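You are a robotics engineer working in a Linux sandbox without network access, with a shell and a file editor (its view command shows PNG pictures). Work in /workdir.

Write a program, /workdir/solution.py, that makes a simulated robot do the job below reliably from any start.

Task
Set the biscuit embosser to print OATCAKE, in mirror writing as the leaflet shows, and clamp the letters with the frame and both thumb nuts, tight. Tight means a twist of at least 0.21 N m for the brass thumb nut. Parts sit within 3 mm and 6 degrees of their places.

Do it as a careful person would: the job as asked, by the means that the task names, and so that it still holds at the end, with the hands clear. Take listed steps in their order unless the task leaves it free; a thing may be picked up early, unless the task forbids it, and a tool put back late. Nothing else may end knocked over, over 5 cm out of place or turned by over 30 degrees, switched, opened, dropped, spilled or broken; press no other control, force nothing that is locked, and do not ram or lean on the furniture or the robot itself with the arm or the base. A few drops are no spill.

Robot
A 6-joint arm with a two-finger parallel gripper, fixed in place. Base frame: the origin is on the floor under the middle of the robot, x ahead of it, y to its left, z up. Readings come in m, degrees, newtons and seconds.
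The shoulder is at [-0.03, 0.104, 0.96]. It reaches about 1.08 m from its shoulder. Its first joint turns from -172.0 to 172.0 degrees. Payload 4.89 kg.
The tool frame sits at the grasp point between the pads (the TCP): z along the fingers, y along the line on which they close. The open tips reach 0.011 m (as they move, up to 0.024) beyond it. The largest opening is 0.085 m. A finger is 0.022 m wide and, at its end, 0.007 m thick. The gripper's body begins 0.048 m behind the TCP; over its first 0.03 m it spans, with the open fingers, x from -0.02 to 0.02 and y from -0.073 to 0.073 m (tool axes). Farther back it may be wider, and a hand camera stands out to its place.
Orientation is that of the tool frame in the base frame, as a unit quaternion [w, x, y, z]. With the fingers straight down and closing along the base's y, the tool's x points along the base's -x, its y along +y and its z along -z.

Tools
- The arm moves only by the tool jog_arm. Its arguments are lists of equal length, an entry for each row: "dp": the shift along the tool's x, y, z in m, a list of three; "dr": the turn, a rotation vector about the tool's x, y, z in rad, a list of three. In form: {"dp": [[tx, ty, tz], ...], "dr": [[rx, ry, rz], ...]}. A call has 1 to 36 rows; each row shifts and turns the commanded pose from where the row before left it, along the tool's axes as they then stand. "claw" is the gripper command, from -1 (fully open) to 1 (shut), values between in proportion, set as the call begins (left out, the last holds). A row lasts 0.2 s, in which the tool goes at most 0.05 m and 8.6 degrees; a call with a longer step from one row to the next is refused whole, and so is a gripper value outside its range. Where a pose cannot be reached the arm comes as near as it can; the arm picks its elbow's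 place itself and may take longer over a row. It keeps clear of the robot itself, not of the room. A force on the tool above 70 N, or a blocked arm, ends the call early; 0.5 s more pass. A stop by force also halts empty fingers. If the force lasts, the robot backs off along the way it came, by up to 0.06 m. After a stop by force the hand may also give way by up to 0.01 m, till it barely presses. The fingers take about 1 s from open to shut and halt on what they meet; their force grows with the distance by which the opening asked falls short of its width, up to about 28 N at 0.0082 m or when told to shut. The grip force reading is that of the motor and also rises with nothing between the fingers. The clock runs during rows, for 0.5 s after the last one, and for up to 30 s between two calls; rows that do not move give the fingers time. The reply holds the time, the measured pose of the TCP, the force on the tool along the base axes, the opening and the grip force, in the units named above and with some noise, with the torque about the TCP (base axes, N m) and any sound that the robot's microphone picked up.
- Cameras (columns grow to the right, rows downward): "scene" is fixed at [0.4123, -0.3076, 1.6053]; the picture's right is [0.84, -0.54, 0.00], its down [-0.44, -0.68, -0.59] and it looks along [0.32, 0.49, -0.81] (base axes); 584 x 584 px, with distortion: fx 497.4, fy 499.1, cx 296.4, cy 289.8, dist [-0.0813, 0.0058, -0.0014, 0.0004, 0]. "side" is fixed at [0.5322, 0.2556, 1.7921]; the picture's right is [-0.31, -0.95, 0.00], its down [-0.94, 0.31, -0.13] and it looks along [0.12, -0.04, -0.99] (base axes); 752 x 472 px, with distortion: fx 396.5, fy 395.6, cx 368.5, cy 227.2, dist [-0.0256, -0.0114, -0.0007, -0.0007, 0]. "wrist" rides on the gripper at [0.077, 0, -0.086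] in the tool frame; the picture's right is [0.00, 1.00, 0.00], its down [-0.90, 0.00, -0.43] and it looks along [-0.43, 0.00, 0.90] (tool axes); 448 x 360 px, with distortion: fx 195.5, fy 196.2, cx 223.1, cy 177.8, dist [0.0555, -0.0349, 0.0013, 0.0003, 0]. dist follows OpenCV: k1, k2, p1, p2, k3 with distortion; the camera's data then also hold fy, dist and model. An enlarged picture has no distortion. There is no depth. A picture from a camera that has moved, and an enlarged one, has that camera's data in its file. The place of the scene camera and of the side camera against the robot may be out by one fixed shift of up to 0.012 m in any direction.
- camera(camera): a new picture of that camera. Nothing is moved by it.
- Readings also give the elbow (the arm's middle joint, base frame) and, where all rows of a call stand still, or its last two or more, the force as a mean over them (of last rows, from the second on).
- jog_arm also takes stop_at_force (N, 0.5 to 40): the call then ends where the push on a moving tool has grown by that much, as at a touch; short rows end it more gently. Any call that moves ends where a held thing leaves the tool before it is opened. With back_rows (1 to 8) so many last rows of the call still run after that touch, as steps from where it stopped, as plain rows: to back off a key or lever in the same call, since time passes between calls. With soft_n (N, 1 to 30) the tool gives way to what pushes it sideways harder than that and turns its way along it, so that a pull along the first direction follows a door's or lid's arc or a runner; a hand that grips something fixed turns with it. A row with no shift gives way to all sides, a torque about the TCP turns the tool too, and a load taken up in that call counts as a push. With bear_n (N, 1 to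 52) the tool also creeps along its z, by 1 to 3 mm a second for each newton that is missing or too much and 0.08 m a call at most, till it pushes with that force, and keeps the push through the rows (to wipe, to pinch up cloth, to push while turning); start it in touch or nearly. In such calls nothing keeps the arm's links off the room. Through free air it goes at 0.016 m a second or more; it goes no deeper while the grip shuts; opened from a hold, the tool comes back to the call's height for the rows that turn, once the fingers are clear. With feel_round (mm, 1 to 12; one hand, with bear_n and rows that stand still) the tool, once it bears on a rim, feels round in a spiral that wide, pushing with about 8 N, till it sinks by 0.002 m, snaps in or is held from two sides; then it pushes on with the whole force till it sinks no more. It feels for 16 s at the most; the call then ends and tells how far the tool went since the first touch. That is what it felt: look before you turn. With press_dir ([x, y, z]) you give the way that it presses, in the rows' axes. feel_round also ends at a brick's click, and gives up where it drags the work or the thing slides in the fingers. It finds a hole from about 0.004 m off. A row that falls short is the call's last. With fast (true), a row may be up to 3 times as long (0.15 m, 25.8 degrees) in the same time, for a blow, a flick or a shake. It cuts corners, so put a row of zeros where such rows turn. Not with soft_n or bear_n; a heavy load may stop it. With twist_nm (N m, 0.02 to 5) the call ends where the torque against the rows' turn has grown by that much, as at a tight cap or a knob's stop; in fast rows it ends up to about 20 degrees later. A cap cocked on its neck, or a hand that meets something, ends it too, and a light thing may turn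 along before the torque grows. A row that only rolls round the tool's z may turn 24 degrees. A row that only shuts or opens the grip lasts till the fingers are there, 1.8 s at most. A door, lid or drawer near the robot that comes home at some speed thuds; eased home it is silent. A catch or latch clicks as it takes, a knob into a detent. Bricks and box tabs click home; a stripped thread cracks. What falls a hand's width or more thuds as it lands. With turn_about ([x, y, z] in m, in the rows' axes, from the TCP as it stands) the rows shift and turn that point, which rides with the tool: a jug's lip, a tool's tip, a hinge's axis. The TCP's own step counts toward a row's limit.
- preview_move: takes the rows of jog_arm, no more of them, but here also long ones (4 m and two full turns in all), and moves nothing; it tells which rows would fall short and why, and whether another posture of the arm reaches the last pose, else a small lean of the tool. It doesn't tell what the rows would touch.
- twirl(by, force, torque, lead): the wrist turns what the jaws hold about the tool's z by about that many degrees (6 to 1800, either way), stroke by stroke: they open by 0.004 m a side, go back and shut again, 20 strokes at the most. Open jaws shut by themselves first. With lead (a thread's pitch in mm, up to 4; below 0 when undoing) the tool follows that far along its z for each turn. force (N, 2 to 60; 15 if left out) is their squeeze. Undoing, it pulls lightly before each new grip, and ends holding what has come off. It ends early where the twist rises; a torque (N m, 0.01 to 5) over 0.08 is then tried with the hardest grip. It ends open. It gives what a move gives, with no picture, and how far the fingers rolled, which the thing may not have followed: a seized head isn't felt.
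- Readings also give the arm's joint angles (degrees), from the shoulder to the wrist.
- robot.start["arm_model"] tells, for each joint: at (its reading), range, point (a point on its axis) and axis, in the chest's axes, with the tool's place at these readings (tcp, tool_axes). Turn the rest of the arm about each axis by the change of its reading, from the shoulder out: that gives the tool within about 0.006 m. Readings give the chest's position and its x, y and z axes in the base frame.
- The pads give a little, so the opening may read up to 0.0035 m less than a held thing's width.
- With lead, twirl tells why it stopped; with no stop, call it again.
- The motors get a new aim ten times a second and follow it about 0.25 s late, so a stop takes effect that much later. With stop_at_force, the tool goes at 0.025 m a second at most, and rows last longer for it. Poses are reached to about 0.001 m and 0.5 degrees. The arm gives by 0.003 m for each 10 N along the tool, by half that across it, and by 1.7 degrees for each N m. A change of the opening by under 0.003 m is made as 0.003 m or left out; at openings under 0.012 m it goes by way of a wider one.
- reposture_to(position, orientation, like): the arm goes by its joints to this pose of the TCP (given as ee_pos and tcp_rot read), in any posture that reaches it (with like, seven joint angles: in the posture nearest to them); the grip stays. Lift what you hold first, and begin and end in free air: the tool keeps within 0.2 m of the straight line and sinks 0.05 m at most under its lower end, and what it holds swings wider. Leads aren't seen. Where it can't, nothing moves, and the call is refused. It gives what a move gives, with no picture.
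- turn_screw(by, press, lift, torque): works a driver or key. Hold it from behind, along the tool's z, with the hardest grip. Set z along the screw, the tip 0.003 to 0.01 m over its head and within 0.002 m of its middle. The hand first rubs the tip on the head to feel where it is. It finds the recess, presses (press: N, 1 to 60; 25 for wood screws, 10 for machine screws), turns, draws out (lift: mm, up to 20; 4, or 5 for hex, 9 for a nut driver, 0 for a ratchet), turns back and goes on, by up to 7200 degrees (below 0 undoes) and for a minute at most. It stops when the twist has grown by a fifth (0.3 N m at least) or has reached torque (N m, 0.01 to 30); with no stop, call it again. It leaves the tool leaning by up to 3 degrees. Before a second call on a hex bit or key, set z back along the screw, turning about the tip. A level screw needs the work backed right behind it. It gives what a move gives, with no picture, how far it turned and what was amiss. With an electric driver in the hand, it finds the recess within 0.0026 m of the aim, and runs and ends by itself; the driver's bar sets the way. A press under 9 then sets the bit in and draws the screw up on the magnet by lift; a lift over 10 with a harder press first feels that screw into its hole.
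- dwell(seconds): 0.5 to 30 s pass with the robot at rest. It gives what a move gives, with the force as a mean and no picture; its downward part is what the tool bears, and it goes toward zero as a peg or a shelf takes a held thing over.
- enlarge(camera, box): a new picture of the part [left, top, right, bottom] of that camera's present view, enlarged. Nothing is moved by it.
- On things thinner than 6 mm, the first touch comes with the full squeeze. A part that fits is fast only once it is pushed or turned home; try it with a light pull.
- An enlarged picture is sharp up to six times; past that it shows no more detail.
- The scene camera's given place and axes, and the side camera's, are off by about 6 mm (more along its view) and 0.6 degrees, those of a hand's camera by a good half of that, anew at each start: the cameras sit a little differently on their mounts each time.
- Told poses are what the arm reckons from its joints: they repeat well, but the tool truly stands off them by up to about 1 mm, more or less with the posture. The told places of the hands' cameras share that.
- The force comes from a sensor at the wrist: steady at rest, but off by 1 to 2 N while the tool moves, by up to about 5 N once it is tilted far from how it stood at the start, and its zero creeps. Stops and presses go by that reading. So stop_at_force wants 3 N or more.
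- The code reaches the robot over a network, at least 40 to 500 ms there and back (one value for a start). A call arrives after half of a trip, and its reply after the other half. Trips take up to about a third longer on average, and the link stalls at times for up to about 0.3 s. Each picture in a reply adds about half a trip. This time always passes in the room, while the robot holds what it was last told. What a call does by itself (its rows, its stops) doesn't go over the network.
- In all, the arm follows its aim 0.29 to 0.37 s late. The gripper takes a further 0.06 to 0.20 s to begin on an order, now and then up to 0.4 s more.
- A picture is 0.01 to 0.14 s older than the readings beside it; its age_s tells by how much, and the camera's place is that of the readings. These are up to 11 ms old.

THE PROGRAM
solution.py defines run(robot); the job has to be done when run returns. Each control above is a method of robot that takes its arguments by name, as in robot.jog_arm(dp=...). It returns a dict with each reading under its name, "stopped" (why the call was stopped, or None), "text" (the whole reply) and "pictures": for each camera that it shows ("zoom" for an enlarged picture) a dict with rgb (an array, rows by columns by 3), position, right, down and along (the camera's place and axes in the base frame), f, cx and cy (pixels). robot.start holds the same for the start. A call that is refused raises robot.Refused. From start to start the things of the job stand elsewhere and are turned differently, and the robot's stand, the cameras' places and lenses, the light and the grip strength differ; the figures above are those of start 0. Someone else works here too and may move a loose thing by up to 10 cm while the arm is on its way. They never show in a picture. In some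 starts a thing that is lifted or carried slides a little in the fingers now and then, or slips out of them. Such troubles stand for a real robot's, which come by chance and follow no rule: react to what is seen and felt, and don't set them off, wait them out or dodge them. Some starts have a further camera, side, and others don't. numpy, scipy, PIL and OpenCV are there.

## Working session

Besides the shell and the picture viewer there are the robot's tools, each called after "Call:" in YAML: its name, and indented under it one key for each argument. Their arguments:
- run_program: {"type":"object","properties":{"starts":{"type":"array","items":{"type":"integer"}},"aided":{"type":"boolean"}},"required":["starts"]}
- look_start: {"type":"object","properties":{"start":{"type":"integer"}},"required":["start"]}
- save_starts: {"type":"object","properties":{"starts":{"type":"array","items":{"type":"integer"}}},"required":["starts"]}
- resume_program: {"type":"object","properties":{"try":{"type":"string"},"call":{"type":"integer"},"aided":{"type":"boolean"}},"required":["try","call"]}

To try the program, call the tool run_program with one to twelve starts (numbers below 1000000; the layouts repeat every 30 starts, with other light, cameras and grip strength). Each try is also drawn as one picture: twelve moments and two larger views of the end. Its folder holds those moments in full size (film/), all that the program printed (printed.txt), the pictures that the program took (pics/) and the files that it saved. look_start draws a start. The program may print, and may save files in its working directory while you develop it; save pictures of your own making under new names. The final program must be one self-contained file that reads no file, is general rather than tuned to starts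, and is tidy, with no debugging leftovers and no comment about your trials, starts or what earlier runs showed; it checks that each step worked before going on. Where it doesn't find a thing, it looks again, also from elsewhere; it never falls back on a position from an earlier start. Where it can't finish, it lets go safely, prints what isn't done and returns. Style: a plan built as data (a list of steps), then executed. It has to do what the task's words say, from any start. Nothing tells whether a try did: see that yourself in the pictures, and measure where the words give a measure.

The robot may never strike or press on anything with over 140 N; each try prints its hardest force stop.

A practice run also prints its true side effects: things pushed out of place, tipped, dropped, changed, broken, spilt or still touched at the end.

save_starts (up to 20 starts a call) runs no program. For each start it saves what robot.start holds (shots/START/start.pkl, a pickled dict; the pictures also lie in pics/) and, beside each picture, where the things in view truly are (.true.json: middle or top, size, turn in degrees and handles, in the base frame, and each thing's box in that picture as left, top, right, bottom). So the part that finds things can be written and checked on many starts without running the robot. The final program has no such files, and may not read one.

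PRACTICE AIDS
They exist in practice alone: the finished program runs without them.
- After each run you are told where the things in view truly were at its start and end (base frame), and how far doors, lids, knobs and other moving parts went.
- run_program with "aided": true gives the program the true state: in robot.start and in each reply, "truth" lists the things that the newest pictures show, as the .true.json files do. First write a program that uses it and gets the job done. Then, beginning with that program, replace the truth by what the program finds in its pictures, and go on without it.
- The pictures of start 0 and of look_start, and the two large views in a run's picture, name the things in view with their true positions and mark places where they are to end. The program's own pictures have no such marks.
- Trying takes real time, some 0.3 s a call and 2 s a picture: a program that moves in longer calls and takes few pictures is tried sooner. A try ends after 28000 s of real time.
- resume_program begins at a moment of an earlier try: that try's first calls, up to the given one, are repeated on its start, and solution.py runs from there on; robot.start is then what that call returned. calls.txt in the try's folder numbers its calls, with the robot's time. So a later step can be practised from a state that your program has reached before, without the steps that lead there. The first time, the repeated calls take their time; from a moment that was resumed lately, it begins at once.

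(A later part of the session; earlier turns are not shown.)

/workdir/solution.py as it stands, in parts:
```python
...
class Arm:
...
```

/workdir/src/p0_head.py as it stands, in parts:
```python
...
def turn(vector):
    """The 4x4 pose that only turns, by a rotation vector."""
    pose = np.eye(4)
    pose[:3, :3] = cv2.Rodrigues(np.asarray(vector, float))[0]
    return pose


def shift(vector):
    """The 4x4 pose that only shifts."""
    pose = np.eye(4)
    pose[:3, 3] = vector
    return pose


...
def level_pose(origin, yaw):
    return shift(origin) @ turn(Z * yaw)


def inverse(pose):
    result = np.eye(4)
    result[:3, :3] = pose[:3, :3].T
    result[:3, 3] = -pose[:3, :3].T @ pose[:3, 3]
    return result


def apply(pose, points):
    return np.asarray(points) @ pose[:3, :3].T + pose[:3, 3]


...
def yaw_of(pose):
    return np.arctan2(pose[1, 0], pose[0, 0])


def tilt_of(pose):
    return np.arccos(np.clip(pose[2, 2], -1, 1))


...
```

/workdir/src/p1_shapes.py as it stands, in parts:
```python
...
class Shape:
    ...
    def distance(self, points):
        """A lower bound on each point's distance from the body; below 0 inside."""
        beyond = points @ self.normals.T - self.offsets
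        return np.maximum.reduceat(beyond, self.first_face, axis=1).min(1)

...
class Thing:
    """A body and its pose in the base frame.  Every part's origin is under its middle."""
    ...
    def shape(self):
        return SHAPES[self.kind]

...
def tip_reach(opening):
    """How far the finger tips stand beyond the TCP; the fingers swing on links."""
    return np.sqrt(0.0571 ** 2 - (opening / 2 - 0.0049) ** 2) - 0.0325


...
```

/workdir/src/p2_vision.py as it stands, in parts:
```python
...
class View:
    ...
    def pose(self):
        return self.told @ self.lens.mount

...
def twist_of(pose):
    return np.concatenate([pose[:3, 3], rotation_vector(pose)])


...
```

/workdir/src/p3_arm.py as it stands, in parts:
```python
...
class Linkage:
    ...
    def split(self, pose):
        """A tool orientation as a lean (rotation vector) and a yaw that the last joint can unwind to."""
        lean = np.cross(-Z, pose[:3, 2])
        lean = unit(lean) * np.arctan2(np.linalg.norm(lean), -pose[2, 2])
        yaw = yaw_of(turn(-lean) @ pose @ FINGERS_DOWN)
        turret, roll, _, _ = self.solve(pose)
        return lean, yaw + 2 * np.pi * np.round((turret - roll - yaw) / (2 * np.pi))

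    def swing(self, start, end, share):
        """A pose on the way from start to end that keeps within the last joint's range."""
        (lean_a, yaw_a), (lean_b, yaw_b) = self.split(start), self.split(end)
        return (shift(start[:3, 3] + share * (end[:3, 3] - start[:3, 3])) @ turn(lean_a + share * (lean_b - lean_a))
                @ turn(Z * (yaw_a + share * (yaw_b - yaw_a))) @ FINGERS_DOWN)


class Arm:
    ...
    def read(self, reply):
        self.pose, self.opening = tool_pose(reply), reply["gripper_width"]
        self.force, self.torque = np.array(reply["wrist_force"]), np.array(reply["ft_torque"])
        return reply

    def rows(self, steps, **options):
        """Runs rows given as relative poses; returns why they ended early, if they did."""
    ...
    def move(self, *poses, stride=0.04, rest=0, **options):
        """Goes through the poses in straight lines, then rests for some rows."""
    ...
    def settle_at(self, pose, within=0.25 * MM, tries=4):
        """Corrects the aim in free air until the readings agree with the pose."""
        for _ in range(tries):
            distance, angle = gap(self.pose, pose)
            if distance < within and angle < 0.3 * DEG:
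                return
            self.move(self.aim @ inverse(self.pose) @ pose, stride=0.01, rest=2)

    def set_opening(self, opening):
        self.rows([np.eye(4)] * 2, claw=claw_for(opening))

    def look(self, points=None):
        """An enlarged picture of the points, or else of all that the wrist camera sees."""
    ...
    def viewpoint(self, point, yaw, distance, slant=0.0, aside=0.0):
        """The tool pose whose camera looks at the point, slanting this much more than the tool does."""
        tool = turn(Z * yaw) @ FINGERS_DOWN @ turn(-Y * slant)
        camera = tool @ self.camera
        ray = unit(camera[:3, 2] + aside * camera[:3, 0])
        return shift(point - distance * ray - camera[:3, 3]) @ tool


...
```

```bash
cd /workdir; cat > build.sh <<'E'
#!/bin/bash
# usage: build.sh [extra files]; concatenates the sources into solution.py
cd /workdir
if [ $# -eq 0 ]; then cat src/p[0-9]*.py > solution.py; else cat src/p[0-9]*.py "$@" > solution.py; fi
python3 -m py_compile solution.py && wc -l solution.py
E
chmod +x build.sh
cd dev; cat > truth.py <<'E'
import json,glob
def truth(s):
    out={}
    for f in glob.glob(f'/workdir/shots/{s}/pics/*.true.json'):
        for t in json.load(open(f))['things']:
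            out[(t['name'],tuple(t['centre']))]=t
    return list(out.values())
if __name__=='__main__':
    import sys,numpy as np
    for s in sys.argv[1:]:
        print('start',s)
        for t in truth(s): print('  ',t['name'],t['centre'],t['yaw'],t['tilt'],'r %.3f'%np.hypot(t['centre'][0]-.06,t['centre'][1]))
E
python3 truth.py 19 5 6
cat > exp1.py <<'E'

import pickle
def show(T): return '%s yaw %.2f tilt %.2f'%(np.round(T[:3,3]*1e3,2), yaw_of(T)/DEG, tilt_of(T)/DEG)
class Spy:
    def __init__(s, robot): s.r=robot; s.start=robot.start; s.Refused=robot.Refused; s.loud=False; s.n=0
    def __getattr__(s, name):
        f=getattr(s.r,name)
        def call(**kw):
            r=f(**kw); s.n+=1; s.last=r
            if name!='enlarge' and (s.loud or r.get('stopped')):
                print('   #%d'%s.n,name,{k:(len(v) if k=='dp' else v) for k,v in kw.items() if k!='dr'},'|',' ; '.join(l for l in r['text'].split('\n') if not l.startswith(('chest','elbow','joint'))))
            return r
        return call
def seeds(robot):
    out=[]
    for t in robot.start['truth']:
        n=t['name']; kind={'embosser bed':'bed','clamp frame':'frame','brass thumb nut':'nut'}.get(n) or n.split()[1].upper()
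        out.append(Thing(kind, level_pose([*t['centre'][:2], t['foot_top_z'][0]], t['yaw']*DEG)))
    return out
def corners(thing): 
    c=apply(thing.pose,np.vstack(thing.shape.corners)); return thing.middle+(c-thing.middle)*1.35
def down(p,yaw): return shift(p)@turn(Z*yaw)@FINGERS_DOWN
def travel(arm, goal, level=0.85, rest=3):
    a=arm.aim.copy(); a[2,3]=max(a[2,3],level); b=goal.copy(); b[2,3]=max(b[2,3],level)
    way=[a]+[arm.linkage.swing(a,b,s) for s in (0.25,0.5,0.75,1)]+[goal]
    arm.move(*way,rest=rest)
def near_yaw(y, to, period=np.pi): return y-period*np.round((y-to)/period)
def run(robot):
    robot=Spy(robot); arm=Arm(robot); things=seeds(robot); log=[]
    get=lambda k:[t for t in things if t.kind==k]
    bed,frame=get('bed')[0],get('frame')[0]
    bed.pose=level_pose(bed.pose[:3,3],near_yaw(yaw_of(bed.pose),-np.pi/2))
    others=lambda me:[(t.shape,t.pose) for t in things if t is not me]
    P=apply(frame.pose,[0.1,0,0.006]); views=[]
    patch=P+np.array(list(product((-.05,.05),(-.05,.05),(0,))))
    for yaw,dist,slant in ((0,.26,-20),(-90,.17,0),(0,.17,25),(0,.17,-30),(90,.17,0),(0,.17,0)):
        travel(arm,arm.viewpoint(P,yaw*DEG,dist,slant*DEG)); views.append(arm.look(patch))
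    frame.pose,sc=fit(frame.shape,frame.pose,views,others(frame),LEVEL,(7,4,2,1,0.6),True)
    print('frame',show(frame.pose),sc,'mount',np.round(twist_of(arm.lens.mount)*[1e3,1e3,1e3,57.3,57.3,57.3],2))
    log+=views; views=[]
    for x,yaw in ((-0.08,90),(0.08,-90),(0,0)):
        P=apply(bed.pose,[x,0,0.02]); travel(arm,arm.viewpoint(P,yaw*DEG,.18)); views.append(arm.look(P+np.array(list(product((-.06,.06),(-.06,.06),(0,))))))
    bed.pose,sc=fit(bed.shape,bed.pose,views,others(bed),LEVEL); print('bed',show(bed.pose),sc); log+=views
    # touch
    best=max((np.array([x,y,0.75]) for x in np.arange(-.05,.12,.02)+frame.pose[0,3] for y in np.arange(-.3,.3,.02)+frame.pose[1,3]),key=lambda p:min(t.shape.distance(apply(inverse(t.pose),p[None]+[0,0,.01]))[0] for t in things))
    robot.loud=True
    arm.set_opening(0.02); travel(arm,down(best+[0,0,0.035],0))
    arm.move(down(best+[0,0,0.015],0),stride=0.001,stop_at_force=3); r=arm.read(robot.dwell(seconds=0.6))
    print('touch tip z',arm.pose[2,3]-tip_reach(arm.opening),arm.force)
    def pick(thing,width,ztip,yaw,extra=0.012):
        c=thing.pose[:3,3]
        arm.set_opening(0.06 if width<0.04 else 0.085) if False else None
        travel(arm,down(c+[0,0,ztip+tip_reach(width)+0.045],yaw)); arm.set_opening(width+extra+0.01)
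        v=arm.look(corners(thing) if thing.kind!='frame' else None); log.append(v)
        thing.pose,sc=fit(thing.shape,thing.pose,[v],others(thing),SLIDING); print('seen',thing.kind,show(thing.pose),sc)
        yaw=near_yaw(yaw_of(thing.pose)+(15*DEG if thing.kind=='nut' else 0),yaw,np.pi/6 if thing.kind=='nut' else np.pi); c=thing.pose[:3,3]
        g=down(c+[0,0,ztip+tip_reach(width)],yaw)
        arm.move(shift([0,0,0.03])@g); arm.move(g,stride=0.01,stop_at_force=8,rest=2); arm.settle_at(g)
        arm.set_opening(0); arm.rows([np.eye(4)]*3)
        held=inverse(arm.pose)@thing.pose
        arm.move(shift([0,0,0.06])@arm.aim,stride=0.02,rest=3)
        return held
    def inhand(thing,held,play=(3*MM,3*MM,2*MM,.1,.1,.1)):
        thing.pose=arm.pose@held
        v=arm.look(corners(thing) if thing.kind!='frame' else None); log.append(v)
        p,sc=fit(thing.shape,thing.pose,[v],others(thing),play); print('in hand change',np.round(twist_of(inverse(thing.pose)@p)*[1e3,1e3,1e3,57.3,57.3,57.3],2),sc)
        thing.pose=p
        return inverse(arm.pose)@p
    def rebed(P,h=0.06):
        v=arm.look(P+np.array(list(product((-h,h),(-h,h),(0,))))); log.append(v)
        p,sc=fit(bed.shape,bed.pose,[v],others(bed),SLIDING,(2,1,.6)); print('bed change',np.round(twist_of(inverse(bed.pose)@p)*[1e3,1e3,1e3,57.3,57.3,57.3],2),sc)
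        bed.pose=p
    for thing,x,err in ((get('O')[0],78,0),(get('A')[0],52,0),(get('E')[0],-78,1.5)):
        print('=====',thing.kind)
        held=pick(thing,0.026,0.013,near_yaw(yaw_of(thing.pose),0))
        goal=lambda z:bed.pose@shift([x*MM,0,z*MM])
        travel(arm,goal(52)@inverse(held),0.86)
        held=inhand(thing,held); rebed(goal(20)[:3,3])
        over=goal(22)@shift([err*MM,0,0])@inverse(held)
        arm.move(over,stride=0.01,rest=3); print('off',np.round(twist_of(inverse(goal(22))@arm.pose@held)*[1e3,1e3,1e3,57.3,57.3,57.3],2))
        arm.settle_at(over); print('off',np.round(twist_of(inverse(goal(22))@arm.pose@held)*[1e3,1e3,1e3,57.3,57.3,57.3],2))
        arm.move(shift([0,0,-0.013])@arm.aim,stride=0.002,stop_at_force=4); arm.read(robot.dwell(seconds=0.5))
        rel=inverse(goal(12))@arm.pose@held; print('after descent',np.round(twist_of(rel)*[1e3,1e3,1e3,57.3,57.3,57.3],2))
        if rel[2,3]>0.003:
            arm.rows([np.eye(4)]*3,bear_n=10,feel_round=3); arm.aim=arm.pose
            rel=inverse(goal(12))@arm.pose@held; print('after feel',np.round(twist_of(rel)*[1e3,1e3,1e3,57.3,57.3,57.3],2))
        arm.set_opening(0.04); thing.pose=goal(12)
        arm.move(shift([0,0,0.04])@arm.aim,stride=0.02,rest=3)
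        rebed(goal(20)[:3,3]); v=arm.look(corners(thing)); log.append(v)
        p,sc=fit(thing.shape,goal(12),[v],others(thing),FREE); print('placed',np.round(twist_of(inverse(goal(12))@p)*[1e3,1e3,1e3,57.3,57.3,57.3],2),sc)
    print('===== frame')
    held=pick(frame,0.052,0.001,near_yaw(yaw_of(frame.pose),0.1))
    goal=lambda z:bed.pose@shift([0,0,z*MM])
    if (inverse(goal(0))@frame.pose)[0,0]<0: held=held@turn(Z*np.pi)
    travel(arm,goal(56)@inverse(held),0.85)
    held=inhand(frame,held,(3*MM,3*MM,1*MM,.05,.05,.05)); rebed(goal(20)[:3,3],0.13)
    over=goal(50)@inverse(held); arm.move(over,stride=0.01,rest=3); arm.settle_at(over)
    arm.move(shift([0,0,-0.033])@arm.aim,stride=0.002,stop_at_force=5); arm.read(robot.dwell(seconds=0.5))
    rel=inverse(goal(0))@arm.pose@held; print('after descent',np.round(twist_of(rel)*[1e3,1e3,1e3,57.3,57.3,57.3],2))
    arm.set_opening(0.066); frame.pose=goal(22); arm.move(shift([0,0,0.05])@arm.aim,stride=0.02,rest=3)
    v=arm.look(); log.append(v); p,sc=fit(frame.shape,frame.pose,[v],others(frame),FREE); print('placed',np.round(twist_of(inverse(goal(0))@p)*[1e3,1e3,1e3,57.3,57.3,57.3],2),sc)
    print('===== nut')
    nut=get('nut')[0]
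    held=pick(nut,0.029,0.008,0)
    stud=lambda z:apply(bed.pose,[0.112,0,z*MM])
    hyaw=near_yaw(yaw_of(bed.pose),-np.pi/2)
    def over_stud(z,yaw):
        T=down([0,0,0],yaw); return shift(stud(z)-(T@held)[:3,3])@T
    travel(arm,over_stud(58,hyaw),0.86)
    held=inhand(nut,held); rebed(stud(20),0.05); print('held',show(held))
    over=over_stud(50,hyaw); arm.move(over,stride=0.01,rest=3); arm.settle_at(over)
    print('call',robot.n)
    pickle.dump(dict(mount=arm.lens.mount,things=[(t.kind,t.pose) for t in things],held=held,aim=arm.aim,camera=arm.camera),open('state.pkl','wb'))
    arm.move(shift([0,0,-0.02])@arm.aim,stride=0.001,stop_at_force=4); arm.read(robot.dwell(seconds=0.5))
    print('nut rel bed',show(inverse(bed.pose)@arm.pose@held))
    log.append(arm.look(stud(50)+np.array(list(product((-.03,.03),(-.03,.03),(0,))))))
    pickle.dump([dict(rgb=v.rgb.astype(np.uint8),told=v.told,f=v.f,centre=v.centre,tool=v.hand[0][1]) for v in log],open('log.pkl','wb'))
E
cd ..; ./build.sh dev/exp1.py
```

```text
start 19
   embosser bed [0.765, 0.25, 0.774] -90.0 0 r 0.748
   letter o block [0.855, 0.428, 0.766] 122.0 0 r 0.903
   letter a block [0.841, -0.046, 0.766] 109.0 0 r 0.782
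   letter t block [0.738, 0.605, 0.765] 34.0 0 r 0.909
   letter c block [0.83, 0.374, 0.766] 149.0 0 r 0.856
   letter a block [0.613, -0.113, 0.766] -21.0 0 r 0.564
   letter k block [0.532, 0.473, 0.755] 54.0 0 r 0.668
   letter e block [0.829, -0.095, 0.766] 88.0 0 r 0.775
   clamp frame [0.625, 0.25, 0.767] -90.0 0 r 0.618
   brass thumb nut [0.657, 0.592, 0.758] 96.0 0 r 0.841
   brass thumb nut [0.679, -0.002, 0.758] 25.0 0 r 0.619
   letter l block [0.715, 0.05, 0.766] -81.0 0 r 0.657
   blue prep board [0.735, 0.25, 0.752] -90.0 0 r 0.720
start 5
   embosser bed [0.865, 0.15, 0.774] -90.0 0 r 0.819
   letter o block [0.925, 0.268, 0.766] 3.0 0 r 0.906
   letter a block [0.848, -0.176, 0.766] -59.0 0 r 0.807
   letter t block [0.807, 0.319, 0.765] -58.0 0 r 0.812
   letter c block [0.95, 0.063, 0.766] -147.0 0 r 0.892
   letter a block [0.784, -0.165, 0.766] -122.0 0 r 0.743
   letter k block [0.64, 0.259, 0.755] 1.0 0 r 0.635
   letter e block [0.911, -0.209, 0.766] 131.0 0 r 0.876
   clamp frame [0.725, 0.15, 0.767] -90.0 0 r 0.682
   brass thumb nut [0.722, 0.501, 0.758] -61.0 0 r 0.830
   brass thumb nut [0.696, -0.093, 0.758] -114.0 0 r 0.643
   letter l block [0.815, -0.05, 0.766] -81.0 0 r 0.757
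start 6
   embosser bed [0.801, 0.175, 0.774] -89.0 0 r 0.761
   letter o block [0.874, 0.294, 0.766] -57.0 0 r 0.865
   letter a block [0.774, -0.166, 0.766] 112.0 0 r 0.733
   letter t block [0.88, 0.46, 0.765] 111.0 0 r 0.940
   letter c block [0.871, 0.12, 0.766] -3.0 0 r 0.820
   letter a block [0.655, -0.029, 0.766] 23.0 0 r 0.596
   letter k block [0.543, 0.216, 0.755] 100.0 0 r 0.529
   letter e block [0.693, -0.161, 0.766] -65.0 0 r 0.653
   clamp frame [0.625, 0.2, 0.767] -90.0 0 r 0.599
   brass thumb nut [0.53, 0.311, 0.748] -19.0 0 r 0.564
   brass thumb nut [0.57, -0.073, 0.758] -147.0 0 r 0.515
   letter l block [0.715, 0.0, 0.766] -81.0 0 r 0.655
   raspberry pot [0.525, -0.477, 0.763] -90.0 0 r 0.666
   plum pot [0.6, -0.477, 0.763] -90.0 0 r 0.721
   gooseberry pot [0.45, -0.477, 0.763] -90.0 0 r 0.616
   apricot pot [0.675, -0.477, 0.763] -90.0 0 r 0.778
751 solution.py
```

```bash
cd /workdir; python3 - <<'E'
s=open('dev/exp1.py').read()
s=s.replace("        out.append(Thing(kind,","        if kind in SHAPES: out.append(Thing(kind,")
open('dev/exp1.py','w').write(s)
E
./build.sh dev/exp1.py
```

```text
751 solution.py
```

Call:
run_program:
  starts: [6]
  aided: true

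```text
start 6: the program ran to its end; ended at 260 s after 151 calls; force stops 0; side effects: ws nut0 is still touched; picture: runs/009_start6/film.png
truly, at the start (base frame, m): embosser bed middle [0.801, 0.175, 0.774], turned -89.0 degrees; letter o block middle [0.874, 0.294, 0.766], turned -57.0 degrees; letter a block middle [0.774, -0.166, 0.766], turned 112.0 degrees; letter t block middle [0.88, 0.46, 0.765], turned 111.0 degrees; letter c block middle [0.871, 0.12, 0.766], turned -3.0 degrees; letter a block middle [0.655, -0.029, 0.766], turned 23.0 degrees; letter k block middle [0.543, 0.216, 0.755], turned 100.0 degrees; letter e block middle [0.693, -0.161, 0.766], turned -65.0 degrees; clamp frame middle [0.625, 0.2, 0.767], turned -90.0 degrees; brass thumb nut middle [0.53, 0.311, 0.748], turned -19.0 degrees; brass thumb nut middle [0.57, -0.073, 0.758], turned -147.0 degrees; letter l block middle [0.715, 0.0, 0.766], turned -81.0 degrees; raspberry pot middle [0.525, -0.477, 0.763], turned -90.0 degrees; plum pot middle [0.6, -0.477, 0.763], turned -90.0 degrees; gooseberry pot middle [0.45, -0.477, 0.763], turned -90.0 degrees; apricot pot middle [0.675, -0.477, 0.763], turned -90.0 degrees
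truly, at the end (base frame, m): embosser bed middle [0.799, 0.177, 0.774], turned -89.0 degrees; letter o block middle [0.8, 0.099, 0.778], turned -89.0 degrees; letter a block middle [0.8, 0.124, 0.777], turned -89.0 degrees; letter t block middle [0.88, 0.46, 0.765], turned 111.0 degrees; letter c block middle [0.871, 0.12, 0.766], turned -3.0 degrees; letter a block middle [0.655, -0.029, 0.766], turned 23.0 degrees; letter k block middle [0.543, 0.216, 0.755], turned 100.0 degrees; letter e block middle [0.798, 0.255, 0.778], turned -89.0 degrees; clamp frame middle [0.799, 0.176, 0.775], turned -89.0 degrees; brass thumb nut middle [0.801, 0.068, 0.806], turned -104.0 degrees; brass thumb nut middle [0.57, -0.073, 0.758], turned -147.0 degrees; letter l block middle [0.715, 0.0, 0.766], turned -81.0 degrees; blue prep board middle [0.735, 0.2, 0.752], turned -90.0 degrees; embosser leaflet middle [1.008, 0.2, 0.873], turned -90.0 degrees; letter r block middle [0.805, 0.47, 0.766], turned -94.0 degrees
 ; ft_torque: [0.05, 0.03, -0.02] ; gripper_width: 0.0289 ; gripper_force: 44.9
   #141 jog_arm {'dp': 17} | t: 249.9 ; ee_pos: [0.8003, 0.0652, 0.8391] ; tcp_rot: [-0.004, 0.7, 0.714, 0.0] ; wrist_force: [0.0, 0.2, -0.6] ; mean force: [0.2, 0.29, -0.85] ; ft_torque: [-0.03, 0.0, 0.01] ; gripper_width: 0.0289 ; gripper_force: 44.7
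in hand change [-1.39 -0.03  0.92  0.3   0.27  0.01] 0.6857386139891352
bed change [-5.03  0.72  0.    0.   -0.   -0.25] 0.9148157831437574
held [1.300e+00 3.000e-02 3.097e+01] yaw -164.97 tilt 179.21
   #144 jog_arm {'dp': 4} | t: 251.7 ; ee_pos: [0.8002, 0.069, 0.8303] ; tcp_rot: [-0.004, 0.7, 0.714, 0.0] ; wrist_force: [-0.1, -0.1, -0.4] ; mean force: [0.08, -0.05, -0.75] ; ft_torque: [0.03, -0.01, 0.01] ; gripper_width: 0.0289 ; gripper_force: 45.1
   #145 jog_arm {'dp': 3} | t: 253.0 ; ee_pos: [0.8007, 0.0693, 0.8306] ; tcp_rot: [0.0, 0.7, 0.714, 0.0] ; wrist_force: [0.2, 0.1, -0.5] ; mean force: [0.3, 0.05, -0.42] ; ft_torque: [-0.01, 0.03, 0.0] ; gripper_width: 0.0289 ; gripper_force: 44.7
   #146 jog_arm {'dp': 3} | t: 254.3 ; ee_pos: [0.8007, 0.0693, 0.8306] ; tcp_rot: [0.0, 0.7, 0.714, 0.0] ; wrist_force: [0.3, 0.1, -0.7] ; mean force: [0.44, 0.17, -0.58] ; ft_torque: [-0.02, 0.04, -0.01] ; gripper_width: 0.0289 ; gripper_force: 44.3
   #147 jog_arm {'dp': 3} | t: 255.6 ; ee_pos: [0.8007, 0.0693, 0.8306] ; tcp_rot: [0.0, 0.7, 0.714, 0.0] ; wrist_force: [0.4, 0.3, -0.6] ; mean force: [0.44, 0.15, -0.6] ; ft_torque: [-0.04, 0.05, -0.01] ; gripper_width: 0.0289 ; gripper_force: 44.8
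   #148 jog_arm {'dp': 3} | t: 256.9 ; ee_pos: [0.8007, 0.0697, 0.8312] ; tcp_rot: [0.0, 0.7, 0.714, 0.0] ; wrist_force: [0.2, 0.4, -0.4] ; mean force: [0.21, 0.37, -0.41] ; ft_torque: [-0.06, 0.02, -0.01] ; gripper_width: 0.0289 ; gripper_force: 44.6
call 148
   #149 jog_arm {'dp': 20, 'stop_at_force': 4} | t: 258.6 ; ee_pos: [0.8015, 0.0687, 0.8299] ; tcp_rot: [0.0, 0.7, 0.714, 0.0] ; wrist_force: [0.2, 1.2, 0.3] ; ft_torque: [-0.15, -0.01, 0.0] ; gripper_width: 0.0289 ; gripper_force: 44.9 ; stopped in row 6: the force on the tool changed by as much as was asked; the commanded pose now lies on the row's line, as far along as the tool got
   #150 dwell {'seconds': 0.5} | t: 259.7 ; ee_pos: [0.8015, 0.0686, 0.8299] ; tcp_rot: [0.0, 0.7, 0.714, 0.0] ; wrist_force: [0.3, 0.9, 0.2] ; mean force: [0.26, 1.05, 0.05] ; ft_torque: [-0.13, 0.03, 0.0] ; gripper_width: 0.0289 ; gripper_force: 44.7
nut rel bed [112.5    0.81  48.97] yaw -14.74 tilt 0.79
```

```bash
cd /workdir; sed -e 's/ ; tcp_rot: [^;]*;/;/; s/gripper_width/w/; s/gripper_force/gf/; s/wrist_force/F/; s/ft_torque/Tq/; s/ee_pos/p/; s/jog_arm//' runs/009_start6/printed.txt | cut -c1-420 | head -130
```

```text
frame [624.82 200.92 763.85] yaw -89.84 tilt 0.00 0.9230331625188468 mount [-0.49  0.41  2.49  0.32  0.2  -0.15]
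bed [801.38 176.07 749.95] yaw -89.04 tilt 0.00 0.7369276579981119
   #19  {'dp': 2, 'claw': 0.5294117647058824} | t: 40.8 ; p: [0.7996, 0.1742, 0.8472]; F: [0.2, 0.0, -0.7] ; mean force: [0.29, -0.36, -0.76] ; Tq: [0.0, 0.04, 0.01] ; w: 0.0203 ; gf: 0.0
   #20  {'dp': 18} | t: 45.1 ; p: [0.5757, 0.4815, 0.7854]; F: [-0.1, 0.4, 0.4] ; mean force: [0.24, 0.5, -0.31] ; Tq: [-0.05, -0.01, 0.01] ; w: 0.0203 ; gf: 0.0
   #21  {'dp': 20, 'stop_at_force': 3} | t: 48.5 ; p: [0.5721, 0.4827, 0.7743]; F: [-0.1, -0.4, 0.3] ; Tq: [0.05, 0.04, 0.01] ; w: 0.0203 ; gf: 0.2 ; stopped in row 14: the force on the tool changed by as much as was asked; the commanded pose now lies on the row's line, as far along as the tool got
   #22 dwell {'seconds': 0.6} | t: 49.7 ; p: [0.5723, 0.4827, 0.7743]; F: [0.0, -0.5, -0.4] ; mean force: [-0.09, -0.49, -0.09] ; Tq: [0.08, 0.01, 0.01] ; w: 0.0203 ; gf: 0.0
touch tip z 0.7499418651378714 [ 0.  -0.5 -0.4]
===== O
   #23  {'dp': 18} | t: 54.0 ; p: [0.8742, 0.2942, 0.8315]; F: [0.6, 0.4, -0.5] ; mean force: [0.75, 0.59, -0.45] ; Tq: [-0.05, 0.1, 0.02] ; w: 0.0203 ; gf: 0.0
   #24  {'dp': 2, 'claw': -0.12941176470588234} | t: 55.7 ; p: [0.8742, 0.2942, 0.8315]; F: [0.8, 0.5, -0.4] ; mean force: [0.66, 0.62, -0.32] ; Tq: [-0.07, 0.12, 0.02] ; w: 0.0484 ; gf: 0.1
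seen O [873.73 295.03 750.  ] yaw -57.31 tilt 0.00 0.8477424959357257
   #26  {'dp': 1} | t: 56.7 ; p: [0.8745, 0.2958, 0.8171]; F: [0.0, -0.2, -0.9] ; Tq: [0.02, 0.0, 0.01] ; w: 0.0484 ; gf: 0.0
   #27  {'dp': 6, 'stop_at_force': 8} | t: 59.0 ; p: [0.8744, 0.2954, 0.7867]; F: [-0.4, -0.3, 0.1] ; mean force: [-0.1, -0.27, -0.1] ; Tq: [0.04, -0.06, 0.01] ; w: 0.0484 ; gf: 0.1
   #28  {'dp': 3} | t: 60.4 ; p: [0.8735, 0.295, 0.7867]; F: [-0.3, 0.0, -0.4] ; mean force: [-0.09, 0.16, -0.52] ; Tq: [0.01, -0.04, -0.01] ; w: 0.0484 ; gf: 0.1
   #29  {'dp': 3} | t: 61.7 ; p: [0.874, 0.2951, 0.7872]; F: [-0.1, -0.3, 0.1] ; mean force: [-0.16, -0.21, -0.09] ; Tq: [0.05, -0.01, -0.01] ; w: 0.0484 ; gf: 0.0
   #30  {'dp': 3} | t: 63.0 ; p: [0.8738, 0.2951, 0.7871]; F: [0.3, -0.3, -0.1] ; mean force: [0.2, -0.45, -0.3] ; Tq: [0.05, 0.04, 0.0] ; w: 0.0484 ; gf: 0.0
   #31  {'dp': 3} | t: 64.3 ; p: [0.874, 0.2951, 0.7872]; F: [-0.6, -0.5, -0.4] ; mean force: [-0.3, -0.5, -0.58] ; Tq: [0.07, -0.08, 0.0] ; w: 0.0484 ; gf: 0.1
   #32  {'dp': 2, 'claw': 1.0} | t: 66.2 ; p: [0.8736, 0.2952, 0.7873]; F: [-0.4, -0.4, -0.3] ; mean force: [-0.42, -0.47, -0.41] ; Tq: [0.04, -0.04, 0.0] ; w: 0.026 ; gf: 45.3
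   #33  {'dp': 3} | t: 67.5 ; p: [0.8736, 0.2952, 0.7873]; F: [-0.3, -0.4, -0.3] ; mean force: [-0.36, -0.46, -0.23] ; Tq: [0.05, -0.05, 0.0] ; w: 0.026 ; gf: 45.0
   #34  {'dp': 7} | t: 69.6 ; p: [0.8732, 0.2951, 0.8469]; F: [0.5, 0.6, -1.1] ; mean force: [0.26, 0.21, -1.07] ; Tq: [-0.08, 0.09, -0.01] ; w: 0.026 ; gf: 44.7
   #35  {'dp': 13} | t: 72.9 ; p: [0.804, 0.0988, 0.8392]; F: [0.5, 0.5, -0.1] ; mean force: [0.55, 0.17, -0.26] ; Tq: [-0.07, 0.08, 0.02] ; w: 0.026 ; gf: 45.1
in hand change [ 0.28 -0.33 -0.32 -0.04  0.34 -0.35] 0.516587737005201
bed change [-0.45 -0.11 -0.   -0.    0.    0.07] 0.9159152197594546
   #38  {'dp': 6} | t: 75.1 ; p: [0.8041, 0.0995, 0.8097]; F: [-0.4, 0.0, -1.0] ; mean force: [-0.17, -0.06, -1.07] ; Tq: [-0.01, -0.06, 0.02] ; w: 0.026 ; gf: 44.2
off [-0.23  1.18  0.13  0.03  0.01  0.08]
   #39  {'dp': 3} | t: 76.4 ; p: [0.8035, 0.0989, 0.8096]; F: [-0.2, 0.1, -0.8] ; mean force: [-0.33, 0.17, -1.06] ; Tq: [-0.02, -0.02, 0.02] ; w: 0.026 ; gf: 44.8
   #40  {'dp': 3} | t: 77.7 ; p: [0.8026, 0.0997, 0.8095]; F: [-0.5, 0.4, -1.0] ; mean force: [-0.5, 0.14, -0.91] ; Tq: [-0.06, -0.07, 0.01] ; w: 0.026 ; gf: 44.7
   #41  {'dp': 3} | t: 79.0 ; p: [0.8026, 0.0997, 0.8094]; F: [-0.6, 0.1, -0.9] ; mean force: [-0.52, 0.11, -0.92] ; Tq: [-0.02, -0.08, 0.01] ; w: 0.026 ; gf: 44.8
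   #42  {'dp': 3} | t: 80.3 ; p: [0.8027, 0.0984, 0.8093]; F: [0.1, 0.2, -0.4] ; mean force: [0.04, 0.09, -0.53] ; Tq: [-0.02, 0.01, 0.01] ; w: 0.026 ; gf: 44.8
off [ 0.94 -0.46 -0.27 -0.3  -0.15 -0.24]
   #43  {'dp': 7, 'stop_at_force': 4} | t: 81.9 ; p: [0.8026, 0.0983, 0.806]; F: [-0.6, -0.3, -0.5] ; Tq: [0.04, -0.09, 0.01] ; w: 0.026 ; gf: 44.9 ; stopped in row 5: the force on the tool changed by as much as was asked; the commanded pose now lies on the row's line, as far along as the tool got
   #44 dwell {'seconds': 0.5} | t: 82.9 ; p: [0.8027, 0.0983, 0.8059]; F: [-0.6, -0.4, -0.7] ; mean force: [-0.59, -0.21, -0.6] ; Tq: [0.05, -0.09, 0.0] ; w: 0.026 ; gf: 44.9
after descent [ 1.04 -0.46  6.33 -0.3  -0.15 -0.24]
   #45  {'dp': 3, 'bear_n': 10, 'feel_round': 3} | t: 100.6 ; p: [0.8, 0.1002, 0.7991]; F: [2.8, 1.1, 7.7] ; mean force: [0.45, -1.41, 7.04] ; Tq: [0.0, -0.15, 0.09] ; w: 0.026 ; gf: 45.1 ; the tool went since the first touch: [-0.0028, 0.0017, 0.0]
after feel [-0.96 -2.98 -0.47 -0.05 -0.08 -1.13]
   #46  {'dp': 2, 'claw': 0.05882352941176472} | t: 102.3 ; p: [0.8, 0.1001, 0.7992]; F: [-0.4, 0.4, 0.0] ; mean force: [-0.19, 0.47, 0.22] ; Tq: [-0.07, -0.05, 0.01] ; w: 0.0395 ; gf: 0.0
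   #47  {'dp': 5} | t: 104.1 ; p: [0.799, 0.1001, 0.8351]; F: [-0.4, -0.3, -1.0] ; mean force: [-0.64, -0.21, -0.8] ; Tq: [0.04, -0.04, 0.0] ; w: 0.0395 ; gf: 0.0
bed change [ 0.59 -1.96 -0.    0.    0.   -0.26] 0.581008685047476
placed [-2.69 -0.39  0.72  0.44  0.31 -0.64] 0.9020537882315758
===== A
   #50  {'dp': 13} | t: 107.6 ; p: [0.7758, -0.1668, 0.8282]; F: [0.1, -0.3, -0.5] ; mean force: [0.22, -0.25, -0.56] ; Tq: [0.05, 0.01, 0.01] ; w: 0.0395 ; gf: 0.1
   #51  {'dp': 2, 'claw': -0.12941176470588234} | t: 108.9 ; p: [0.7758, -0.1667, 0.8282]; F: [0.0, -0.4, -0.3] ; mean force: [0.03, -0.25, -0.35] ; Tq: [0.05, 0.01, 0.01] ; w: 0.0476 ; gf: 0.1
seen A [ 774.21 -165.06  750.  ] yaw 111.99 tilt 0.00 0.9004563235460527
   #53  {'dp': 1} | t: 110.0 ; p: [0.7758, -0.1656, 0.8135]; F: [0.0, 0.6, -0.4] ; Tq: [-0.09, 0.0, 0.02] ; w: 0.0476 ; gf: 0.1
   #54  {'dp': 6, 'stop_at_force': 8} | t: 112.3 ; p: [0.7762, -0.1659, 0.783]; F: [0.6, -0.4, -0.6] ; mean force: [0.62, -0.02, -0.58] ; Tq: [0.06, 0.09, 0.02] ; w: 0.0476 ; gf: 0.0
   #55  {'dp': 3} | t: 113.6 ; p: [0.7741, -0.1647, 0.7873]; F: [0.8, -0.1, -0.3] ; mean force: [0.75, -0.14, -0.34] ; Tq: [0.0, 0.11, -0.01] ; w: 0.0476 ; gf: 0.1
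   #56  {'dp': 3} | t: 114.9 ; p: [0.7743, -0.1654, 0.787]; F: [0.8, -0.5, -0.5] ; mean force: [0.66, -0.43, -0.33] ; Tq: [0.07, 0.11, 0.01] ; w: 0.0476 ; gf: 0.0
   #57  {'dp': 3} | t: 116.2 ; p: [0.7738, -0.1649, 0.7868]; F: [1.2, -0.5, -0.2] ; mean force: [1.22, -0.42, -0.25] ; Tq: [0.06, 0.18, 0.0] ; w: 0.0476 ; gf: 0.1
   #58  {'dp': 3} | t: 117.5 ; p: [0.7741, -0.165, 0.7869]; F: [0.7, 0.3, -0.5] ; mean force: [0.61, 0.32, -0.37] ; Tq: [-0.04, 0.1, 0.02] ; w: 0.0476 ; gf: 0.1
   #59  {'dp': 2, 'claw': 1.0} | t: 119.4 ; p: [0.774, -0.165, 0.7869]; F: [0.9, 0.4, -0.2] ; mean force: [0.62, 0.35, -0.32] ; Tq: [-0.07, 0.13, 0.01] ; w: 0.026 ; gf: 44.5
   #60  {'dp': 3} | t: 120.7 ; p: [0.774, -0.165, 0.7869]; F: [0.4, 0.3, -0.3] ; mean force: [0.62, 0.35, -0.21] ; Tq: [-0.04, 0.06, 0.0] ; w: 0.026 ; gf: 44.1
   #61  {'dp': 7} | t: 122.8 ; p: [0.7743, -0.1654, 0.847]; F: [-0.1, -0.6, -1.0] ; mean force: [-0.38, -0.41, -0.85] ; Tq: [0.07, -0.01, -0.01] ; w: 0.026 ; gf: 44.5
   #62  {'dp': 25} | t: 128.5 ; p: [0.7979, 0.1235, 0.8352]; F: [0.2, -0.3, 0.0] ; mean force: [0.22, 0.04, -0.29] ; Tq: [0.04, 0.03, 0.0] ; w: 0.026 ; gf: 44.6
in hand change [-1.48  0.35  0.06 -0.06  0.87  0.6 ] 0.47190624802996295
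bed change [-1.49 -0.15  0.   -0.   -0.    0.24] 0.7878410517948153
   #65  {'dp': 7} | t: 130.9 ; p: [0.7982, 0.1235, 0.8069]; F: [-0.6, 0.7, 4.3] ; mean force: [-0.48, 0.61, 3.6] ; Tq: [-0.07, 0.06, 0.01] ; w: 0.026 ; gf: 44.4
off [ 0.58 -1.86 -1.91 -0.26  0.35  1.03]
   #66  {'dp': 3} | t: 132.2 ; p: [0.7997, 0.1251, 0.8071]; F: [0.0, -0.4, -0.6] ; mean force: [0.04, -0.4, -0.28] ; Tq: [0.05, 0.0, 0.0] ; w: 0.026 ; gf: 44.8
   #67  {'dp': 3} | t: 133.5 ; p: [0.7995, 0.1234, 0.8091]; F: [0.2, 0.1, -0.2] ; mean force: [0.09, 0.09, -0.12] ; Tq: [-0.03, 0.03, 0.0] ; w: 0.026 ; gf: 44.1
   #68  {'dp': 3} | t: 134.8 ; p: [0.7997, 0.1248, 0.8088]; F: [0.0, 0.4, -0.5] ; mean force: [-0.02, 0.38, -0.38] ; Tq: [-0.06, 0.01, 0.0] ; w: 0.026 ; gf: 45.1
   #69  {'dp': 3} | t: 136.1 ; p: [0.8004, 0.1241, 0.8088]; F: [-0.2, 0.3, -1.0] ; mean force: [-0.17, 0.18, -0.77] ; Tq: [-0.05, -0.02, 0.0] ; w: 0.026 ; gf: 44.8
off [ 0.49  0.63 -0.02  0.14 -0.38  0.06]
   #70  {'dp': 7, 'stop_at_force': 4} | t: 137.5 ; p: [0.8, 0.1242, 0.8062]; F: [-0.1, 0.1, -0.2] ; Tq: [0.04, 0.03, 0.0] ; w: 0.026 ; gf: 45.1 ; stopped in row 4: the force on the tool changed by as much as was asked; the commanded pose now lies on the row's line, as far along as the tool got
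   #71 dwell {'seconds': 0.5} | t: 138.6 ; p: [0.8001, 0.1242, 0.8062]; F: [-0.3, 0.2, -0.3] ; mean force: [-0.43, 0.15, -0.37] ; Tq: [0.02, 0.01, 0.0] ; w: 0.026 ; gf: 45.5
after descent [ 0.38  0.33  7.38  0.14 -0.38  0.06]
   #72  {'dp': 3, 'bear_n': 10, 'feel_round': 3} | t: 141.8 ; p: [0.7999, 0.1242, 0.7989]; F: [0.9, 0.3, 0.6] ; mean force: [-2.36, 0.72, 6.31] ; Tq: [0.06, 0.11, 0.02] ; w: 0.026 ; gf: 44.5 ; the tool went since the first touch: [-0.0002, -0.0002, -0.007] ; stopped in row 3: it sank and bears again, or is held from two sides; the commanded pose is now the measured one
after feel [-0.4  -0.02  0.11 -0.09  0.83  0.22]
   #73  {'dp': 2, 'claw': 0.05882352941176472} | t: 143.3 ; p: [0.7999, 0.1242, 0.7989]; F: [0.7, 0.1, -0.5] ; mean force: [0.75, 0.19, -0.14] ; Tq: [-0.01, 0.12, 0.01] ; w: 0.0395 ; gf: 0.2
   #74  {'dp': 6} | t: 145.2 ; p: [0.8002, 0.124, 0.8388]; F: [-0.1, 0.5, -0.1] ; mean force: [-0.03, 0.35, -0.32] ; Tq: [-0.07, 0.0, -0.01] ; w: 0.0395 ; gf: 0.0
bed change [-0.15  0.27  0.   -0.   -0.   -0.08] 0.6975790759657081
placed [ 0.81 -0.02  1.15  0.29 -0.17  0.07] 0.8735298649421515
===== E
   #77  {'dp': 25} | t: 151.1 ; p: [0.6935, -0.1611, 0.8321]; F: [0.7, 0.2, 0.1] ; mean force: [0.79, 0.14, -0.15] ; Tq: [-0.02, 0.11, 0.0] ; w: 0.0395 ; gf: 0.1
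   #78  {'dp': 2, 'claw': -0.12941176470588234} | t: 152.4 ; p: [0.6935, -0.161, 0.8321]; F: [0.8, 0.2, 0.3] ; mean force: [0.77, 0.28, 0.1] ; Tq: [-0.02, 0.13, -0.01] ; w: 0.0476 ; gf: 0.0
seen E [ 692.8 -160.2  750. ] yaw -65.05 tilt 0.00 0.9044479086692848
   #80  {'dp': 1} | t: 153.5 ; p: [0.6928, -0.1603, 0.8173]; F: [1.4, -0.6, 0.0] ; Tq: [0.08, 0.2, 0.02] ; w: 0.0476 ; gf: 0.2
   #81  {'dp': 6, 'stop_at_force': 8} | t: 155.8 ; p: [0.6926, -0.1604, 0.7871]; F: [0.1, -0.5, -0.2] ; mean force: [0.24, -0.47, -0.2] ; Tq: [0.07, 0.02, 0.01] ; w: 0.0476 ; gf: 0.0
   #82  {'dp': 3} | t: 157.1 ; p: [0.6926, -0.1604, 0.7871]; F: [0.0, -0.5, -0.2] ; mean force: [0.16, -0.48, -0.24] ; Tq: [0.07, 0.01, 0.01] ; w: 0.0476 ; gf: 0.0
   #83  {'dp': 3} | t: 158.4 ; p: [0.6935, -0.1596, 0.787]; F: [0.1, -0.6, -0.7] ; mean force: [0.08, -0.54, -0.6] ; Tq: [0.08, 0.02, 0.0] ; w: 0.0476 ; gf: 0.1
   #84  {'dp': 3} | t: 159.7 ; p: [0.6929, -0.1601, 0.787]; F: [-0.4, -0.3, 0.0] ; mean force: [-0.38, -0.35, -0.15] ; Tq: [0.04, -0.04, 0.01] ; w: 0.0476 ; gf: 0.0
   #85  {'dp': 3} | t: 161.0 ; p: [0.6928, -0.1602, 0.787]; F: [-0.1, 0.3, -0.1] ; mean force: [-0.15, 0.29, -0.05] ; Tq: [-0.04, -0.01, 0.01] ; w: 0.0476 ; gf: 0.0
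   #86  {'dp': 2, 'claw': 1.0} | t: 162.8 ; p: [0.6928, -0.1602, 0.7871]; F: [-0.2, 0.2, 0.0] ; mean force: [-0.18, 0.24, -0.03] ; Tq: [-0.02, -0.02, 0.01] ; w: 0.026 ; gf: 44.4
   #87  {'dp': 3} | t: 164.1 ; p: [0.6928, -0.1602, 0.7871]; F: [-0.1, 0.4, 0.0] ; mean force: [-0.18, 0.21, 0.03] ; Tq: [-0.05, -0.01, 0.02] ; w: 0.026 ; gf: 44.8
   #88  {'dp': 7} | t: 166.2 ; p: [0.6928, -0.1603, 0.8469]; F: [0.4, -0.4, -1.5] ; mean force: [0.32, -0.36, -1.26] ; Tq: [0.06, 0.07, -0.01] ; w: 0.026 ; gf: 44.5
   #89  {'dp': 17} | t: 170.3 ; p: [0.7984, 0.2561, 0.8395]; F: [-0.1, 0.4, 0.1] ; mean force: [0.11, 0.42, -0.44] ; Tq: [-0.05, -0.01, 0.02] ; w: 0.026 ; gf: 44.9
in hand change [ 0.92 -0.43 -1.58 -0.56  0.06 -0.46] 0.47801121231060895
bed change [-0.47  0.03 -0.    0.   -0.    0.25] 0.6971204992871657
   #92  {'dp': 6} | t: 172.4 ; p: [0.7984, 0.256, 0.8107]; F: [0.5, -0.2, -0.2] ; mean force: [0.48, 0.02, -0.44] ; Tq: [0.03, 0.08, 0.01] ; w: 0.026 ; gf: 44.3
off [ 0.85  0.41  0.06 -0.17  0.16 -0.3 ]
   #93  {'dp': 3} | t: 173.7 ; p: [0.7973, 0.2554, 0.8104]; F: [0.3, 0.3, -0.7] ; mean force: [0.27, 0.22, -0.66] ; Tq: [-0.05, 0.07, 0.0] ; w: 0.026 ; gf: 45.2
   #94  {'dp': 3} | t: 175.0 ; p: [0.7986, 0.2555, 0.8106]; F: [-0.2, -0.3, -0.5] ; mean force: [-0.11, 0.01, -0.7] ; Tq: [0.05, -0.02, 0.0] ; w: 0.026 ; gf: 45.1
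   #95  {'dp': 3} | t: 176.3 ; p: [0.7978, 0.2548, 0.8107]; F: [0.1, 0.4, -1.4] ; mean force: [-0.02, 0.34, -1.12] ; Tq: [-0.06, 0.02, 0.0] ; w: 0.026 ; gf: 45.2
   #96  {'dp': 3} | t: 177.7 ; p: [0.7978, 0.2562, 0.8106]; F: [-0.4, -0.2, -0.9] ; mean force: [-0.24, -0.08, -0.96] ; Tq: [0.03, -0.06, 0.01] ; w: 0.026 ; gf: 44.6
off [ 0.7  -0.13 -0.04 -0.09  0.08  0.19]
   #97  {'dp': 7, 'stop_at_force': 4} | t: 179.2 ; p: [0.7979, 0.2565, 0.8064]; F: [-0.5, -0.3, -0.4] ; Tq: [0.03, -0.02, 0.0] ; w: 0.026 ; gf: 44.5 ; stopped in row 5: the force on the tool changed by as much as was asked; the commanded pose now lies on the row's line, as far along as the tool got
   #98 dwell {'seconds': 0.5} | t: 180.3 ; p: [0.7979, 0.2565, 0.8064]; F: [-0.7, -0.4, -0.6] ; mean force: [-0.56, -0.38, -0.49] ; Tq: [0.05, -0.02, 0.0] ; w: 0.026 ; gf: 44.3
after descent [ 0.4  -0.02  5.76 -0.09  0.08  0.19]
   #99  {'dp': 3, 'bear_n': 10, 'feel_round': 3} | t: 183.6 ; p: [0.7977, 0.2557, 0.7994]; F: [0.2, 0.0, 1.4] ; mean force: [-3.03, -0.44, 6.0] ; Tq: [-0.04, 0.08, 0.0] ; w: 0.026 ; gf: 43.6 ; the tool went since the first touch: [-0.0001, -0.0006, -0.007] ; stopped in row 3: it sank and bears again, or is held from two sides; the commanded pose is now the measured one
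after feel [ 1.08 -0.68 -1.24 -0.73  0.24  0.19]
   #100  {'dp': 2, 'claw': 0.05882352941176472} | t: 185.2 ; p: [0.7977, 0.2557, 0.7994]; F: [0.7, 0.1, -0.1] ; mean force: [0.51, 0.12, 0.2] ; Tq: [-0.02, 0.09, 0.0] ; w: 0.0395 ; gf: 0.0
   #101  {'dp': 5} | t: 186.9 ; p: [0.798, 0.2559, 0.8389]; F: [0.5, 0.1, -0.6] ; mean force: [0.21, 0.25, -0.63] ; Tq: [-0.02, 0.08, -0.01] ; w: 0.0395 ; gf: 0.1
bed change [-0.19  0.19  0.    0.    0.    0.2 ] 0.5898127416911295
placed [ 0.29 -0.09  0.09  0.47 -0.39  0.44] 0.9100129578289893
===== frame
   #104  {'dp': 29} | t: 193.7 ; p: [0.6246, 0.2011, 0.83]; F: [-0.7, 0.4, -0.2] ; mean force: [-0.36, 0.3, -0.42] ; Tq: [-0.04, -0.08, 0.02] ; w: 0.0395 ; gf: 0.0
   #105  {'dp': 2, 'claw': -0.7411764705882351} | t: 195.4 ; p: [0.6247, 0.2011, 0.83]; F: [-0.8, 0.4, -0.3] ; mean force: [-0.65, 0.34, -0.26] ; Tq: [-0.04, -0.1, 0.01] ; w: 0.0749 ; gf: 0.0
seen frame [625.32 200.32 763.85] yaw -89.86 tilt 0.00 0.957597592981043
   #107  {'dp': 1} | t: 196.4 ; p: [0.6253, 0.2004, 0.8148]; F: [-0.4, 0.3, -0.1] ; Tq: [-0.04, -0.05, 0.0] ; w: 0.0749 ; gf: 0.0
   #108  {'dp': 5, 'stop_at_force': 8} | t: 198.7 ; p: [0.6254, 0.2008, 0.7846]; F: [0.8, 0.2, -0.6] ; mean force: [0.81, 0.25, -0.62] ; Tq: [-0.04, 0.11, 0.01] ; w: 0.0749 ; gf: 0.1
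   #109  {'dp': 3} | t: 200.0 ; p: [0.6261, 0.1997, 0.7858]; F: [-0.1, 0.6, -0.4] ; mean force: [-0.08, 0.37, -0.25] ; Tq: [-0.09, -0.01, 0.0] ; w: 0.0749 ; gf: 0.0
   #110  {'dp': 3} | t: 201.3 ; p: [0.6247, 0.2002, 0.7859]; F: [0.8, 0.7, -0.1] ; mean force: [0.49, 0.6, -0.1] ; Tq: [-0.1, 0.13, 0.0] ; w: 0.0749 ; gf: 0.1
   #111  {'dp': 3} | t: 202.7 ; p: [0.6252, 0.2006, 0.7849]; F: [0.8, 0.1, -0.7] ; mean force: [0.8, 0.17, -0.55] ; Tq: [-0.03, 0.12, 0.0] ; w: 0.0749 ; gf: 0.1
   #112  {'dp': 3} | t: 203.9 ; p: [0.6252, 0.2006, 0.7849]; F: [0.7, 0.2, -0.5] ; mean force: [0.75, 0.12, -0.56] ; Tq: [-0.04, 0.11, 0.01] ; w: 0.0749 ; gf: 0.1
   #113  {'dp': 2, 'claw': 1.0} | t: 206.3 ; p: [0.6251, 0.2007, 0.785]; F: [0.6, 0.2, -0.2] ; mean force: [0.71, 0.1, -0.41] ; Tq: [-0.19, 0.12, -0.02] ; w: 0.052 ; gf: 44.1
   #114  {'dp': 3} | t: 207.6 ; p: [0.6251, 0.2007, 0.785]; F: [0.3, -0.2, 0.1] ; mean force: [0.52, -0.09, -0.2] ; Tq: [-0.22, 0.12, -0.07] ; w: 0.052 ; gf: 43.7
   #115  {'dp': 6} | t: 209.5 ; p: [0.6248, 0.2007, 0.8453]; F: [-0.2, -0.2, -2.3] ; mean force: [-0.31, -0.16, -1.97] ; Tq: [0.04, -0.02, 0.0] ; w: 0.052 ; gf: 43.5
   #116  {'dp': 13} | t: 212.9 ; p: [0.7991, 0.1789, 0.8264]; F: [-0.2, -0.3, -1.9] ; mean force: [-0.17, -0.14, -1.84] ; Tq: [0.05, -0.03, 0.02] ; w: 0.052 ; gf: 43.7
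in hand change [-0.1   0.03 -0.04  2.69 -0.49  0.02] 0.7463073177181182
bed change [ 0.83 -1.24 -0.   -0.   -0.   -0.28] 0.7300462808717816
   #119  {'dp': 4} | t: 214.6 ; p: [0.7989, 0.1783, 0.8205]; F: [0.5, 0.8, -1.1] ; mean force: [0.46, 0.64, -1.26] ; Tq: [-0.11, 0.08, 0.02] ; w: 0.052 ; gf: 43.7
   #120  {'dp': 3} | t: 215.9 ; p: [0.7994, 0.1774, 0.8214]; F: [0.6, 1.0, -1.5] ; mean force: [0.55, 1.01, -1.54] ; Tq: [-0.15, 0.1, 0.01] ; w: 0.052 ; gf: 43.7
   #121  {'dp': 3} | t: 217.2 ; p: [0.7994, 0.1774, 0.8209]; F: [0.4, 1.3, -1.7] ; mean force: [0.54, 1.04, -1.54] ; Tq: [-0.18, 0.07, 0.01] ; w: 0.052 ; gf: 44.0
   #122  {'dp': 3} | t: 218.6 ; p: [0.7994, 0.1774, 0.8209]; F: [0.4, 1.1, -1.6] ; mean force: [0.54, 1.04, -1.53] ; Tq: [-0.16, 0.07, 0.02] ; w: 0.052 ; gf: 44.0
   #123  {'dp': 3} | t: 219.9 ; p: [0.7987, 0.1766, 0.8216]; F: [0.7, 0.9, -1.5] ; mean force: [0.63, 0.68, -1.46] ; Tq: [-0.12, 0.11, 0.0] ; w: 0.052 ; gf: 43.7
   #124  {'dp': 17, 'stop_at_force': 5} | t: 222.1 ; p: [0.799, 0.1767, 0.8119]; F: [-0.2, 0.1, 1.3] ; Tq: [-0.13, -0.02, 0.0] ; w: 0.052 ; gf: 43.4 ; stopped in row 8: the force on the tool changed by as much as was asked; the commanded pose now lies on the row's line, as far along as the tool got
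   #125 dwell {'seconds': 0.5} | t: 223.1 ; p: [0.799, 0.1767, 0.8119]; F: [0.0, -0.1, 0.9] ; mean force: [-0.08, -0.08, 0.97] ; Tq: [-0.08, -0.03, 0.01] ; w: 0.052 ; gf: 44.2
after descent [ 8.100e-01 -1.600e-01  4.077e+01  2.000e-02 -2.200e-01  4.000e-02]
   #126  {'dp': 2, 'claw': -0.5529411764705883} | t: 224.4 ; p: [0.7983, 0.1776, 0.8117]; F: [0.4, -0.1, -0.4] ; mean force: [0.38, -0.12, -0.14] ; Tq: [0.03, 0.07, 0.01] ; w: 0.0663 ; gf: 0.0
   #127  {'dp': 6} | t: 226.3 ; p: [0.7988, 0.1766, 0.8611]; F: [0.2, 0.5, -0.7] ; mean force: [0.27, 0.32, -0.7] ; Tq: [-0.07, 0.04, 0.0] ; w: 0.0663 ; gf: 0.0
placed [ 0.6   1.18 22.    0.03 -0.35  0.05] 0.8767701935896931
```

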